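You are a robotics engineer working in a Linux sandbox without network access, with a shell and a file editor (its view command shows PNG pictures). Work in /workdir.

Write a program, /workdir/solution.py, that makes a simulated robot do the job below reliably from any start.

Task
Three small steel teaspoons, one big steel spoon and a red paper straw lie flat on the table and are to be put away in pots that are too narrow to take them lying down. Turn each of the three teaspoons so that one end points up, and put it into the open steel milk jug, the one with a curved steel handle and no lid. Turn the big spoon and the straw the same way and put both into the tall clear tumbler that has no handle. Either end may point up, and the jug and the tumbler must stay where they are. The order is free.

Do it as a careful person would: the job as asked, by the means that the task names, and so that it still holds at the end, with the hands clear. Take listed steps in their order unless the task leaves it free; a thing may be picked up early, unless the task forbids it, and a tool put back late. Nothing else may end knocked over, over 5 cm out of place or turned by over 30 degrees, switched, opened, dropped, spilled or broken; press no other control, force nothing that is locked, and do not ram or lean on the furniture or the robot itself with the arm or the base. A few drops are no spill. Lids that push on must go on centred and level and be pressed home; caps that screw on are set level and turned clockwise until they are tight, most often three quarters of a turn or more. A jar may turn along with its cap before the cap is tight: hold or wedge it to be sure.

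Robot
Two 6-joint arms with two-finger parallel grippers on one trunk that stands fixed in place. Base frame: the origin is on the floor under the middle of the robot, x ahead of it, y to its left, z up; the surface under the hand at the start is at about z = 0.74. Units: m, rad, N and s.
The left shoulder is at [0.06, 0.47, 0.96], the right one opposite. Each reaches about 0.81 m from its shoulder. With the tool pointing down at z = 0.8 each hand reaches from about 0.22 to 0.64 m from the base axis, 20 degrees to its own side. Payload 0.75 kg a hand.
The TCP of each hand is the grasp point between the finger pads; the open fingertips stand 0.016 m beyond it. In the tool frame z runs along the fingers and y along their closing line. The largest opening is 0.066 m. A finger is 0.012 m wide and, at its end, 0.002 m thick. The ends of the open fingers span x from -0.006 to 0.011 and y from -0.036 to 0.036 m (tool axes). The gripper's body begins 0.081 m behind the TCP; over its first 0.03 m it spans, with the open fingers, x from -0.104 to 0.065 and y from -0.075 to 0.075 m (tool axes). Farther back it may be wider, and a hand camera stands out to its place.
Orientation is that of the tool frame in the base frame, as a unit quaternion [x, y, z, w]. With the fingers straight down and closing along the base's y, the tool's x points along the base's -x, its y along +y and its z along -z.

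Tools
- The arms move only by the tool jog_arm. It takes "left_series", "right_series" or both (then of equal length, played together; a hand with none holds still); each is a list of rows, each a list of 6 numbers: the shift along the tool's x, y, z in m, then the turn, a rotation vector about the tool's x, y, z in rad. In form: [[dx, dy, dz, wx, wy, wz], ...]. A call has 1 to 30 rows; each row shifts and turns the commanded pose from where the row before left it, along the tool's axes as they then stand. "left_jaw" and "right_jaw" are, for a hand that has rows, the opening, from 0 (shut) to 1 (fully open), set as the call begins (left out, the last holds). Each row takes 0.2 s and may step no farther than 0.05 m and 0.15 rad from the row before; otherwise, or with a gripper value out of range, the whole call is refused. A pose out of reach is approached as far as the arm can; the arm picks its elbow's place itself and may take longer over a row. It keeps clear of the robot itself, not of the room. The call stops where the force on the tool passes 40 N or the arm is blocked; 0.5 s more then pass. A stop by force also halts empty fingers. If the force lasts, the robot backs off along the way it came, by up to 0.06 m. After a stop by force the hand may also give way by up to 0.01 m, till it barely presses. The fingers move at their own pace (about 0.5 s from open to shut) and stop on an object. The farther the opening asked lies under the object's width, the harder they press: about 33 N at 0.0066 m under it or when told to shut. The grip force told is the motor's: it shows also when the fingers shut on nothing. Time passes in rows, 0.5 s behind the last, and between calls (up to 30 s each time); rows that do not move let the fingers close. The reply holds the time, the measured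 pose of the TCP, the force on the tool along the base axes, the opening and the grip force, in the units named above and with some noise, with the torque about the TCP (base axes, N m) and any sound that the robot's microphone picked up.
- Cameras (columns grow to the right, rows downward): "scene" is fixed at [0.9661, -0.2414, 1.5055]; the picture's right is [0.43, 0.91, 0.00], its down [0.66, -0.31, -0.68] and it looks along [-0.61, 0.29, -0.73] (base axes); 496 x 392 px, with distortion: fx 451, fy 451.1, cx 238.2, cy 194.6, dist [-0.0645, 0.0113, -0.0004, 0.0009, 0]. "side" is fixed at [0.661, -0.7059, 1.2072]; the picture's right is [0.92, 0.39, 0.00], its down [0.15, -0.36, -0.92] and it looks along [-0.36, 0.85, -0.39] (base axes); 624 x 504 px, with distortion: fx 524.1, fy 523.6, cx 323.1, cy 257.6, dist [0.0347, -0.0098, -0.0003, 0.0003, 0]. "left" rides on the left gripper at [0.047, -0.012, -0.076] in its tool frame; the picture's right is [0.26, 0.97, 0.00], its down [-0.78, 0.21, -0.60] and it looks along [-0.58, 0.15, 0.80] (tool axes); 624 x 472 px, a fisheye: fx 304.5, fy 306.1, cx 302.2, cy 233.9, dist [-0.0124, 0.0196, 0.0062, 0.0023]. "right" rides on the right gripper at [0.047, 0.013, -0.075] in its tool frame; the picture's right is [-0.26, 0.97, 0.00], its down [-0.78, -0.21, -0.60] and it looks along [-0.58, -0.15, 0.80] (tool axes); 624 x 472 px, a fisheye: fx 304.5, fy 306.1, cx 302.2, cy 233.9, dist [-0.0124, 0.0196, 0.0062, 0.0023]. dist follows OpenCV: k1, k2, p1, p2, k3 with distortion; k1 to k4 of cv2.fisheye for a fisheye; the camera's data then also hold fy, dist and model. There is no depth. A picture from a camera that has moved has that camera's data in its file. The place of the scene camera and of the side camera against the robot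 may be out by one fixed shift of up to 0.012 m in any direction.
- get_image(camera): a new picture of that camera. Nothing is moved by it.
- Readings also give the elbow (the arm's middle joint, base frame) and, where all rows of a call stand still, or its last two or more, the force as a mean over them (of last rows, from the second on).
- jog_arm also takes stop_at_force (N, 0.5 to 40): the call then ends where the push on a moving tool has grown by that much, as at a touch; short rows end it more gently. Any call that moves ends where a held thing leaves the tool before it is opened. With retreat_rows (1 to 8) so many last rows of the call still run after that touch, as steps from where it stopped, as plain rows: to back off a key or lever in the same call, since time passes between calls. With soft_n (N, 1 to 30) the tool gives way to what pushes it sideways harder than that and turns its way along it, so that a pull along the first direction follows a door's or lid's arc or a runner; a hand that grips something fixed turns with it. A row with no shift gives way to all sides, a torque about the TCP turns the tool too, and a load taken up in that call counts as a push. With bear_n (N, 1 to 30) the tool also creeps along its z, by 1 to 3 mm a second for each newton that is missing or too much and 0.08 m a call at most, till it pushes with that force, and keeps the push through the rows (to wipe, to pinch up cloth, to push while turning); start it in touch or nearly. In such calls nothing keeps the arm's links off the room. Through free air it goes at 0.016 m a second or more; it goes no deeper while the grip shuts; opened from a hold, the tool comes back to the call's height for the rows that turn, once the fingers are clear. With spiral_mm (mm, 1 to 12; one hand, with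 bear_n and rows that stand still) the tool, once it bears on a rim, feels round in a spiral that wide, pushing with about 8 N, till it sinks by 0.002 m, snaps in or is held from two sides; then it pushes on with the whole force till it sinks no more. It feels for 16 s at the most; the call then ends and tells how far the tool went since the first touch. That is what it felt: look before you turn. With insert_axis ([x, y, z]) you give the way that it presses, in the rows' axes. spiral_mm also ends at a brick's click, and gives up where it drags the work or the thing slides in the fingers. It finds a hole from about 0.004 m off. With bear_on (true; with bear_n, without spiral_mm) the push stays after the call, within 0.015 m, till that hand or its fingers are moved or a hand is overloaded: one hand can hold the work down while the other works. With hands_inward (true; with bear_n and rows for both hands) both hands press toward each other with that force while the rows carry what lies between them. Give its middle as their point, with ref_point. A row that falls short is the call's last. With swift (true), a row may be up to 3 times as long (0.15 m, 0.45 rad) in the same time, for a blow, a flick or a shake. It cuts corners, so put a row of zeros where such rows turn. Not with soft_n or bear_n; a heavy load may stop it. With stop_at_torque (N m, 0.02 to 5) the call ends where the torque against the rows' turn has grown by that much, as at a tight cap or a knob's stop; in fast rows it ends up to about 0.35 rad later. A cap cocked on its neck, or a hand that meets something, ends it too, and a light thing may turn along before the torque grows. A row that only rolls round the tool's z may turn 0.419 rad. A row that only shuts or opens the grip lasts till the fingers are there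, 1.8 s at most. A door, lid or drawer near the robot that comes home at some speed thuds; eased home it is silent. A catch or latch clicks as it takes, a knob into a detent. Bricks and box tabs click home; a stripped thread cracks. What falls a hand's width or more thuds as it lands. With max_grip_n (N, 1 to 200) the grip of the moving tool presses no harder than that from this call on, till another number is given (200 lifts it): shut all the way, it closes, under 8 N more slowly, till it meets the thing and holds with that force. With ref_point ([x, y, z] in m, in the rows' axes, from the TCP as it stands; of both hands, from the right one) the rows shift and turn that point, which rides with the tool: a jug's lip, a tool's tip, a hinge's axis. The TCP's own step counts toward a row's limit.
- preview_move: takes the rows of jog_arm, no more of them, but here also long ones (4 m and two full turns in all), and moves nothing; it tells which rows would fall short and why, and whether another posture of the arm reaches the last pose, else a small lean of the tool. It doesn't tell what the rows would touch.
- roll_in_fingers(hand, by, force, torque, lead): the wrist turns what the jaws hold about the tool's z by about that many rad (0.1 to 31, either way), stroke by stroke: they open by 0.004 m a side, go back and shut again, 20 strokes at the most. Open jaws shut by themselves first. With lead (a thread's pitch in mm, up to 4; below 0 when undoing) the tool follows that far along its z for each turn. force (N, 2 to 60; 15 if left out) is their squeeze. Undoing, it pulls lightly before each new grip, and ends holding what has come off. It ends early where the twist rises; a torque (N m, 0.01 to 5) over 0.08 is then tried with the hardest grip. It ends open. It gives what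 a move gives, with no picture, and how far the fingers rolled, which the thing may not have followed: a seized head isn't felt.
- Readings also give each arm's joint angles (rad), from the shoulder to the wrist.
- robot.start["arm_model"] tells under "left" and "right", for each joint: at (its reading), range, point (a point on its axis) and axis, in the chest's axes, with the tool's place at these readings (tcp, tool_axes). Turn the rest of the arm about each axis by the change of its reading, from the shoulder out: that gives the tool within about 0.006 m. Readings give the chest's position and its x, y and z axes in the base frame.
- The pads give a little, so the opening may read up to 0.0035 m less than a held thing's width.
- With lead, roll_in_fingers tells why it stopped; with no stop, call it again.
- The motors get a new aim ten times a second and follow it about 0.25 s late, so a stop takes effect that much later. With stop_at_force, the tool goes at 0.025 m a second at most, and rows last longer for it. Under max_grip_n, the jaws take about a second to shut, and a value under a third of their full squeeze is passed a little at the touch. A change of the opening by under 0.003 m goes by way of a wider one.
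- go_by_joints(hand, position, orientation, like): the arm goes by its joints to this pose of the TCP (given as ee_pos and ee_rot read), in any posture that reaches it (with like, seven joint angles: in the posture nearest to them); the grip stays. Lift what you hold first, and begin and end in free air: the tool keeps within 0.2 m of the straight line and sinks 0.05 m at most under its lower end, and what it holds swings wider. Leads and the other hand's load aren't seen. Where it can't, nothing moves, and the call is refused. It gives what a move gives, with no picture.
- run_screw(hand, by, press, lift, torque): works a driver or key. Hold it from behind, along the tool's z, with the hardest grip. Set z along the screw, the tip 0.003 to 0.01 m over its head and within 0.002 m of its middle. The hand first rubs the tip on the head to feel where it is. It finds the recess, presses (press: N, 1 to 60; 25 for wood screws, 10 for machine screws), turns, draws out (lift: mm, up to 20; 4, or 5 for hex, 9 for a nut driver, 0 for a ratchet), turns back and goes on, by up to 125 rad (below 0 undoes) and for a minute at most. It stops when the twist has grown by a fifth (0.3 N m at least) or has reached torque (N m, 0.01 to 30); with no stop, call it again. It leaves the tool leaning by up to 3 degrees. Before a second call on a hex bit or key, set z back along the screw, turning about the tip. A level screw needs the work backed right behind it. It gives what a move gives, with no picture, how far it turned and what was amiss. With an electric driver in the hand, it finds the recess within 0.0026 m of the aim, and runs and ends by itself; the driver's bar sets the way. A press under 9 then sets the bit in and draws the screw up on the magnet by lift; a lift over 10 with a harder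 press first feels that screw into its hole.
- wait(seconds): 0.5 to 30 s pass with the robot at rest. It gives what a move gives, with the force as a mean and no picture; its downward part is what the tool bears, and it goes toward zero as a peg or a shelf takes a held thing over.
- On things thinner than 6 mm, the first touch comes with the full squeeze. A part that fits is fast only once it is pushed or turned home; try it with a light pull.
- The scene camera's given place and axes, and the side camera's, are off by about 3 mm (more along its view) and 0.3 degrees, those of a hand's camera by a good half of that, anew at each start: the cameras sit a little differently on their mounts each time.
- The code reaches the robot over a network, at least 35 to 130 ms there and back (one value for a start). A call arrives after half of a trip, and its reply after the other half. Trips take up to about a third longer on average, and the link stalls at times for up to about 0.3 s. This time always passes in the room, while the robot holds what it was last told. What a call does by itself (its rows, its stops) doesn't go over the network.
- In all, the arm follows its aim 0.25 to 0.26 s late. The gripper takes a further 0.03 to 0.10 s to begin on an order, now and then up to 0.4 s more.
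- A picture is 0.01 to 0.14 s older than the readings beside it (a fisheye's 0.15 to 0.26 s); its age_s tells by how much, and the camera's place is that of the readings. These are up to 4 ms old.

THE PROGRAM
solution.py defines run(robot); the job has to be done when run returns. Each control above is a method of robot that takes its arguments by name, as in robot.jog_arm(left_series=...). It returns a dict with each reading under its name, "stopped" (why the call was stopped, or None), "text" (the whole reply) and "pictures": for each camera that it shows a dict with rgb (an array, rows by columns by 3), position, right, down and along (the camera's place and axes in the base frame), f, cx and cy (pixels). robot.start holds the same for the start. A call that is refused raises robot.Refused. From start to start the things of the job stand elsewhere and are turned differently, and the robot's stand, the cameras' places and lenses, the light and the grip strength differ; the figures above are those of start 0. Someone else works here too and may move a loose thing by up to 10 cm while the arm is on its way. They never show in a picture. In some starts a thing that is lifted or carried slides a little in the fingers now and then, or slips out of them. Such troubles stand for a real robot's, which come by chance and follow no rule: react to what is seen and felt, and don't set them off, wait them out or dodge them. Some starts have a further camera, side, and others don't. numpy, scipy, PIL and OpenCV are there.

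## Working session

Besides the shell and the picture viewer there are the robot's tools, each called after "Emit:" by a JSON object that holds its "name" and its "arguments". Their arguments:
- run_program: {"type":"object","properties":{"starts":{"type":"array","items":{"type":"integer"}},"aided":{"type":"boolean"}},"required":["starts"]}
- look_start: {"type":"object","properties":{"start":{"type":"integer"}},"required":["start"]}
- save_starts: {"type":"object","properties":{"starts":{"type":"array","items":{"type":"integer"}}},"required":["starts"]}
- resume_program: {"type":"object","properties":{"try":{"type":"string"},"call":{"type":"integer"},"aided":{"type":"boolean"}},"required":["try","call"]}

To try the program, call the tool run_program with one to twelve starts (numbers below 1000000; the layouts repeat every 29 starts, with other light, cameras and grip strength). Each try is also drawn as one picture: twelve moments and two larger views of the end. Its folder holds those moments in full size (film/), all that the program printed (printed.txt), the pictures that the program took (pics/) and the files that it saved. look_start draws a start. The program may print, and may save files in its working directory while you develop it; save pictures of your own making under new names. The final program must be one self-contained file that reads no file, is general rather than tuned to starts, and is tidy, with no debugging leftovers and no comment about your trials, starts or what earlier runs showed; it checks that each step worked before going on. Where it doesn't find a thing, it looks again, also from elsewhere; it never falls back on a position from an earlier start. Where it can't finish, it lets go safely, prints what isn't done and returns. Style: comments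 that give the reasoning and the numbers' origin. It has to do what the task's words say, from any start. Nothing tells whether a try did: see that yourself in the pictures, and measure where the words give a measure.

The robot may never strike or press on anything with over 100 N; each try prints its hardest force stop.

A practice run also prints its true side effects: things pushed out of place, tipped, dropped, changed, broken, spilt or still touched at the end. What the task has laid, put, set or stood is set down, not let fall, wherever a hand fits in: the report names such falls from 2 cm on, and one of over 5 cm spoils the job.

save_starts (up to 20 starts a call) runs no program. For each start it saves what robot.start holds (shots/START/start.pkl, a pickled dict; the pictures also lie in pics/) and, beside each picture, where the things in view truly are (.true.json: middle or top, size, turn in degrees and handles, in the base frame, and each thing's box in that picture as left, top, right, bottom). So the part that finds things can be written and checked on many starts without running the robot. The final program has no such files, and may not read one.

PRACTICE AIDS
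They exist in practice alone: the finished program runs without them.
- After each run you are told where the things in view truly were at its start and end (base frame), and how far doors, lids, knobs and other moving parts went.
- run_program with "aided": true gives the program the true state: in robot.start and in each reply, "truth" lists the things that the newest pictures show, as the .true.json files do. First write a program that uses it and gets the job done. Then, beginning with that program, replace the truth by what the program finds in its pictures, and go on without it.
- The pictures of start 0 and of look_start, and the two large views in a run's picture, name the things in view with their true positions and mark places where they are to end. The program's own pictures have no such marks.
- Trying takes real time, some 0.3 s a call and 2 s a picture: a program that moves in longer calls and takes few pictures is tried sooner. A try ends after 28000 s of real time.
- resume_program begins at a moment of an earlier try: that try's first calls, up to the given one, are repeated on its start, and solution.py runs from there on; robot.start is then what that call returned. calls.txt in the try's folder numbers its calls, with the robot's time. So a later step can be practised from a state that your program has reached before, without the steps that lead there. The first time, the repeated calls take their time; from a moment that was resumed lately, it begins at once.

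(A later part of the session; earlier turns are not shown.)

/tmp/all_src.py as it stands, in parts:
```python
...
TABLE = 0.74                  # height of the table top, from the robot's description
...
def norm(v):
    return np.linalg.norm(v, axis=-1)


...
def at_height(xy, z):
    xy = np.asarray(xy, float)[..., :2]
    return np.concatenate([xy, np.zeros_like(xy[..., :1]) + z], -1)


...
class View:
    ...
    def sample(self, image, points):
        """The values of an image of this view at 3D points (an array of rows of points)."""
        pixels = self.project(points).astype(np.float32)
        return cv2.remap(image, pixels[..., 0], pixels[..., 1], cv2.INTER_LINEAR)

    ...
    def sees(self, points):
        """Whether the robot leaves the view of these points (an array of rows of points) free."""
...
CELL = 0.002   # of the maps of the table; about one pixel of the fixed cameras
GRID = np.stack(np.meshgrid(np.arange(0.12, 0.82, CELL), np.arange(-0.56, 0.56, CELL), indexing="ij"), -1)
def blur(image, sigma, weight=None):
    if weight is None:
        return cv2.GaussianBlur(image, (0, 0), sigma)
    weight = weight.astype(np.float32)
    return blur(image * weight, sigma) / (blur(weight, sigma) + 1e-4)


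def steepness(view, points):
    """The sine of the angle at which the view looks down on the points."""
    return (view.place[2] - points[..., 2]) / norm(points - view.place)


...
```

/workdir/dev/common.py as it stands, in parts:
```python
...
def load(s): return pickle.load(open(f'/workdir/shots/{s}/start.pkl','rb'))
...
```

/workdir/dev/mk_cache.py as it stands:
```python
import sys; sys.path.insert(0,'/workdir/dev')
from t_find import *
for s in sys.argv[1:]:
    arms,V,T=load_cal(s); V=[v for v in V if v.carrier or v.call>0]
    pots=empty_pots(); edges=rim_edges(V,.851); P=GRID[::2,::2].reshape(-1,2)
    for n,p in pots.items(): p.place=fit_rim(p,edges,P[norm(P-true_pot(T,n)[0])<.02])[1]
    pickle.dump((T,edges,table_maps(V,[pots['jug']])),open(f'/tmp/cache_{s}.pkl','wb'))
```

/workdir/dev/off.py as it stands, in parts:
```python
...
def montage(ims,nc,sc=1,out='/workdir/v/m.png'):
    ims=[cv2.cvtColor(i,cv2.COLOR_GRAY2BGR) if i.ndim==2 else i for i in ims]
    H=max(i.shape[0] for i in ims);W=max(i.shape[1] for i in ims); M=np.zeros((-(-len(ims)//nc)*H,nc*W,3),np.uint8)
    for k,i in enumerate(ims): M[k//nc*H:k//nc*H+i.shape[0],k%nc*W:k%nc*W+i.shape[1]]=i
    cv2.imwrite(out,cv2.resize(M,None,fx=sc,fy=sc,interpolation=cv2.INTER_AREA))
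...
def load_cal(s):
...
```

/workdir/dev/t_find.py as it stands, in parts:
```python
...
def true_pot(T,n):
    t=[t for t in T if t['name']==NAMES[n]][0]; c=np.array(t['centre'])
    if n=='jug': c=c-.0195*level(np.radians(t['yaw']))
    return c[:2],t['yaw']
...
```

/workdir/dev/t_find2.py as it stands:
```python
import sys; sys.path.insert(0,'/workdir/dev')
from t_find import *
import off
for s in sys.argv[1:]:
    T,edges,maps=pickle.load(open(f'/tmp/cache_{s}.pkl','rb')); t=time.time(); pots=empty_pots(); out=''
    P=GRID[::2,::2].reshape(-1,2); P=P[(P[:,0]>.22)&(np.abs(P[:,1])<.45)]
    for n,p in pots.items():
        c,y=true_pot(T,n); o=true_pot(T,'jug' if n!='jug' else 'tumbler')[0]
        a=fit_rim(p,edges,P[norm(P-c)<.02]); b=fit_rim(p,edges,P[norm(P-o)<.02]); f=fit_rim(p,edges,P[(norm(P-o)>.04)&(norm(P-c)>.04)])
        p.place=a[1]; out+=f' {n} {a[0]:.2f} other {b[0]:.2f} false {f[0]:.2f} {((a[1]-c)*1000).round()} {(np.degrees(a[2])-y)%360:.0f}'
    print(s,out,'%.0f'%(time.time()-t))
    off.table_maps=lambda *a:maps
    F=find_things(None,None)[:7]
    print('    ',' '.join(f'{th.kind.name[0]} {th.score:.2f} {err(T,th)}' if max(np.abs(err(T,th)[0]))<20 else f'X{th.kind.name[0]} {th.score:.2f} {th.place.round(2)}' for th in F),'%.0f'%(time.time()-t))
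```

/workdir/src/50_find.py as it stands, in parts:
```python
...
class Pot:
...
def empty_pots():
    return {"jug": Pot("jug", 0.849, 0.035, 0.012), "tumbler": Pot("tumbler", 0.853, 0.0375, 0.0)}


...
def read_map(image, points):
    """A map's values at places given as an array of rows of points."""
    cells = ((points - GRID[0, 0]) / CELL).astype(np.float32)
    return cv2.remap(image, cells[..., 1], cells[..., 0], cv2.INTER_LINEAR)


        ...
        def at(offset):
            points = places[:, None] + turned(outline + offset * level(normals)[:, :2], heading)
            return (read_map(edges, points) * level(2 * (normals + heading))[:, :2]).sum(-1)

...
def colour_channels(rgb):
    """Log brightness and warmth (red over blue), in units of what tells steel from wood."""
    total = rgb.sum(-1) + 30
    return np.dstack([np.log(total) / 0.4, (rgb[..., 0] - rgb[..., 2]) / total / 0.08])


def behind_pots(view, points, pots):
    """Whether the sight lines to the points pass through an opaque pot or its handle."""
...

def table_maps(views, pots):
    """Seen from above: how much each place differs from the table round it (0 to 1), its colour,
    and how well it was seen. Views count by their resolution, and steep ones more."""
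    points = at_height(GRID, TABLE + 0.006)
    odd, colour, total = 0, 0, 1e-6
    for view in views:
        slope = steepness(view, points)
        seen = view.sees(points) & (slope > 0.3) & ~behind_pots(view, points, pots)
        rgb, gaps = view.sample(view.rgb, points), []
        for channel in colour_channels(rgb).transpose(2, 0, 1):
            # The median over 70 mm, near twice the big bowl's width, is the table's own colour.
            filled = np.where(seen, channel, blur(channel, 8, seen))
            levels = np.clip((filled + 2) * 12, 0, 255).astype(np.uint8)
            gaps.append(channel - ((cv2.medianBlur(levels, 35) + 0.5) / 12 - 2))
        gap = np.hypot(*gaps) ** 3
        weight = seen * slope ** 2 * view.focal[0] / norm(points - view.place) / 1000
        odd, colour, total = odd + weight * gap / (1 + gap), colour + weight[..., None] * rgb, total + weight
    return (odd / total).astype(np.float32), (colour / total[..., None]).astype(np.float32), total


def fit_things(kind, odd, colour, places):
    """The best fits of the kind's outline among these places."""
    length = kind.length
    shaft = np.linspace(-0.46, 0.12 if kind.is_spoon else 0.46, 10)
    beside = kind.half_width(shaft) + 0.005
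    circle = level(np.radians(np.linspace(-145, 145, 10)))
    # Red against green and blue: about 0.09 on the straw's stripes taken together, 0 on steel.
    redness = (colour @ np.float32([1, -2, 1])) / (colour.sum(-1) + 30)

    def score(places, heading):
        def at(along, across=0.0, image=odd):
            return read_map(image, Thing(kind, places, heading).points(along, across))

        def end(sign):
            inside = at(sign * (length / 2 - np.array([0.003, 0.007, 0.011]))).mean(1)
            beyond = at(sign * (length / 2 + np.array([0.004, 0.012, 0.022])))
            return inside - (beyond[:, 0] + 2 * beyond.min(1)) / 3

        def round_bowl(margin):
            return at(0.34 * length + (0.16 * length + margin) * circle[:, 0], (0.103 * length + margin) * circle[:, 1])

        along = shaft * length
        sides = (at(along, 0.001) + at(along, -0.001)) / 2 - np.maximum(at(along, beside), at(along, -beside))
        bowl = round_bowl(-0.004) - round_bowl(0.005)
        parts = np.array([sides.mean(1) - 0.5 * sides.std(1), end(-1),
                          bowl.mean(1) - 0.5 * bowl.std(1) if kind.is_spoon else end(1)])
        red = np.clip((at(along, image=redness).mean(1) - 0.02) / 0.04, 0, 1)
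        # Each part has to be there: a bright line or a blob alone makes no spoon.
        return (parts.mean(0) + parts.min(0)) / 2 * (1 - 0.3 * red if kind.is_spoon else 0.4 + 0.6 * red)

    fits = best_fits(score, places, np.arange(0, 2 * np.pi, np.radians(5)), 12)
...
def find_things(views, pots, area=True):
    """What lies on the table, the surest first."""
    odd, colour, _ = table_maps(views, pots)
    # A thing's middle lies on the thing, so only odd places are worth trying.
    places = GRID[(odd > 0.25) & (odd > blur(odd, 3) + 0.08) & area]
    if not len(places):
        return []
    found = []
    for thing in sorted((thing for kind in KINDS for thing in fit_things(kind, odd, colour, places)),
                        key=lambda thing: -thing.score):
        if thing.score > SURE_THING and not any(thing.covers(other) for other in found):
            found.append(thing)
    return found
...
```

```bash
cd /workdir; export OMP_NUM_THREADS=1; python3 - <<'E'
s=open('src/50_find.py').read()
a=s.index("def table_maps("); b=s.index("def fit_things(")
s=s[:a]+'''def local_median(channels, seen, width):
    """The median of each colour channel in a window this wide: the colour of what things lie on."""
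    medians = []
    for channel in channels.transpose(2, 0, 1):
        filled = np.where(seen, channel, blur(channel, 8, seen))
        levels = np.clip((filled + 2) * 12, 0, 255).astype(np.uint8)
        medians.append((cv2.medianBlur(levels, int(width / CELL) | 1) + 0.5) / 12 - 2)
    return np.dstack(medians)


def top_views(views, pots):
    """Each view's colours as seen from above, and its weight: resolution and steepness, 0 if hidden."""
    points = at_height(GRID, TABLE + 0.006)
    for view in views:
        slope = steepness(view, points)
        seen = view.sees(points) & (slope > 0.3) & ~behind_pots(view, points, pots)
        yield view.sample(view.rgb, points), seen * slope ** 2 * view.focal[0] / norm(points - view.place) / 1000


def weighted_mean(pairs, otherwise):
    total, weights = 0.02 * otherwise, 0.02
    for image, weight in pairs:
        total, weights = total + (image.T * weight.T).T, weights + weight
    return (total.T / weights.T).T.astype(np.float32)


def table_maps(views, pots):
    """How much each place differs from the table round it (0 to 1; 0.5 if hidden), and its colour."""
    def oddness(rgb, weight):
        # 70 mm is near twice the width of the big spoon's bowl, so the median passes over it.
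        channels = colour_channels(rgb)
        gap = norm(channels - local_median(channels, weight > 0, 0.07)) ** 3
        return gap / (1 + gap), weight

    tops = list(top_views(views, pots))
    return weighted_mean((oddness(*top) for top in tops), 0.5), weighted_mean(tops, 100.0)


def clutter_heights(views, pots):
    """How high whatever stands on each place reaches: up to where the views see the table past it."""
    tops = list(top_views(views, pots))
    # Only the table and the towel are wide enough to set the median of a 140 mm window.
    ground = local_median(colour_channels(weighted_mean(tops, 100.0)), sum(top[1] for top in tops) > 0, 0.14)
    votes = []
    for rgb, weight in tops:
        gaps = colour_channels(cv2.medianBlur(rgb, 5)) - ground
        # Each camera has its own gain and cast.
        gaps -= np.median(gaps[weight > 0], 0) if weight.any() else 0
        votes.append(np.dstack([(norm(gaps) < 1) & (weight > 0), weight > 0]).astype(np.float32))
    heights, standing = np.zeros(GRID.shape[:2]), True
    for height in np.arange(0.01, 0.15, 0.01):
        clear, seen = sum(read_map(vote, view.place[:2] + (GRID - view.place[:2]) * (view.place[2] - TABLE)
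                                   / (view.place[2] - TABLE - height))
                          for view, vote in zip(views, votes)).transpose(2, 0, 1)
        standing &= clear < 0.25 * seen
        heights[standing] = height + 0.005
    return heights


'''+s[b:]
s=s.replace("odd, colour, _ = table_maps(views, pots)","odd, colour = table_maps(views, pots)")
s=s.replace('''        red = np.clip((at(along, image=redness).mean(1) - 0.02) / 0.04, 0, 1)
        # Each part has to be there: a bright line or a blob alone makes no spoon.
        return (parts.mean(0) + parts.min(0)) / 2 * (1 - 0.3 * red if kind.is_spoon else 0.4 + 0.6 * red)
''','''        red = at(np.linspace(-0.45, 0.45, 10) * length, image=redness).mean(1)
        tint = np.clip(1.4 - np.abs(red) / 0.06 if kind.is_spoon else red / 0.06, 0.4, 1)
        # Each part has to be there: a bright line or a blob alone makes no spoon.
        return (parts.mean(0) + parts.min(0)) / 2 * tint
''')
open('src/50_find.py','w').write(s)
E
python3 dev/mk_cache.py 007_start13 005_start{1,5,6,7,10} & python3 dev/mk_cache.py 007_start25 005_start{11,16,21,22,27}; wait
timeout 500 python3 -u dev/t_find2.py 007_start13 005_start{1,5,6,7,10} > /tmp/a.txt 2>&1 & timeout 500 python3 -u dev/t_find2.py 007_start25 005_start{11,16,21,22,27} > /tmp/b.txt 2>&1; wait; cat /tmp/a.txt /tmp/b.txt | grep -v jug
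python3 - <<'E'
import sys; sys.path.insert(0,'/workdir/dev')
from t_find import *
ims=[]
for s in ('007_start13','007_start25','005_start10','005_start11'):
    arms,V,T=load_cal(s); V=[v for v in V if v.carrier or v.call>0]; p=empty_pots()['jug']; p.place=true_pot(T,'jug')[0]; t=time.time()
    h=clutter_heights(V,[p]); print(time.time()-t)
    _,_,(odd,colour)=pickle.load(open(f'/tmp/cache_{s}.pkl','rb'))
    ims+=[(odd*255).astype(np.uint8),colour[...,::-1].astype(np.uint8),cv2.applyColorMap((h/.15*255).astype(np.uint8),cv2.COLORMAP_TURBO)]
montage(ims,3,.9)
E
```

```text
     t 0.71 ([-2, 4], 0) t 0.69 ([-2, 2], -1) s 0.56 ([-2, 2], 0) t 0.53 ([-2, 2], -1) b 0.38 ([-4, 4], 1) Xt 0.36 [ 0.53 -0.44] Xt 0.18 [0.75 0.36] 11
     t 0.56 ([0, 4], 0) t 0.49 ([-1, 5], 0) t 0.46 ([0, 5], 0) s 0.40 ([-6, 4], -1) b 0.40 ([1, 4], 0) Xt 0.35 [ 0.53 -0.49] Xt 0.20 [0.61 0.03] 11
     t 0.53 ([-2, 2], 0) t 0.51 ([-4, 2], 0) s 0.49 ([-6, 1], 0) t 0.46 ([-1, -1], -1) b 0.44 ([-3, 4], -1) Xt 0.39 [ 0.47 -0.44] Xt 0.25 [0.16 0.49] 11
     t 0.63 ([4, 2], 1) t 0.63 ([5, 2], 1) t 0.59 ([5, 1], 0) s 0.52 ([4, 1], 0) b 0.51 ([5, 0], -1) Xt 0.33 [ 0.53 -0.44] Xt 0.19 [0.53 0.29] 11
     t 0.64 ([-5, 4], -1) t 0.63 ([-5, 3], 1) t 0.57 ([-5, 4], 0) s 0.50 ([-7, 2], 0) b 0.40 ([-2, 3], 0) Xt 0.32 [ 0.52 -0.49] Xt 0.20 [0.52 0.24] 10
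     t 0.58 ([-2, -6], 0) t 0.56 ([-1, -5], 0) t 0.55 ([-2, -4], 1) s 0.48 ([-3, -7], -2) b 0.43 ([-1, -5], 0) Xt 0.26 [ 0.53 -0.49] Xt 0.17 [0.22 0.08] 10
     t 0.72 ([2, -6], -1) t 0.63 ([2, -5], 0) t 0.62 ([2, -6], 1) s 0.62 ([1, -5], 0) b 0.51 ([2, -5], -1) Xt 0.41 [ 0.48 -0.39] Xt 0.21 [ 0.17 -0.27] 13
     s 0.64 ([-7, -2], 0) t 0.61 ([-5, -2], 0) t 0.61 ([-7, -2], 0) t 0.58 ([-7, -1], 2) Xt 0.37 [ 0.47 -0.45] Xt 0.26 [ 0.24 -0.1 ] Xt 0.18 [0.46 0.28] 12
     t 0.68 ([4, -1], 0) t 0.67 ([3, 0], 0) t 0.60 ([4, -1], 0) b 0.53 ([5, 0], 0) s 0.47 ([6, -2], 0) Xt 0.34 [ 0.48 -0.49] Xt 0.23 [ 0.18 -0.26] 10
     s 0.61 ([-6, -1], -1) t 0.60 ([-3, 0], 1) t 0.49 ([-3, 0], 0) t 0.49 ([-4, 0], -1) b 0.45 ([-2, 0], -1) Xt 0.44 [ 0.47 -0.39] Xt 0.24 [0.17 0.26] 11
     t 0.69 ([-2, 0], 1) t 0.62 ([-2, 1], -1) t 0.60 ([-2, 1], -1) s 0.59 ([-2, 0], 0) b 0.55 ([-1, 0], 1) Xt 0.32 [ 0.53 -0.44] Xt 0.25 [ 0.13 -0.49] 11
     s 0.67 ([-1, -3], 0) t 0.61 ([-2, 1], 1) t 0.58 ([0, 1], 1) t 0.57 ([-1, 0], 0) b 0.40 ([-2, 2], 3) Xt 0.34 [ 0.48 -0.45] Xt 0.32 [0.17 0.14] 11
4.89222264289856
4.661526203155518
5.1381518840789795
5.195537567138672
```

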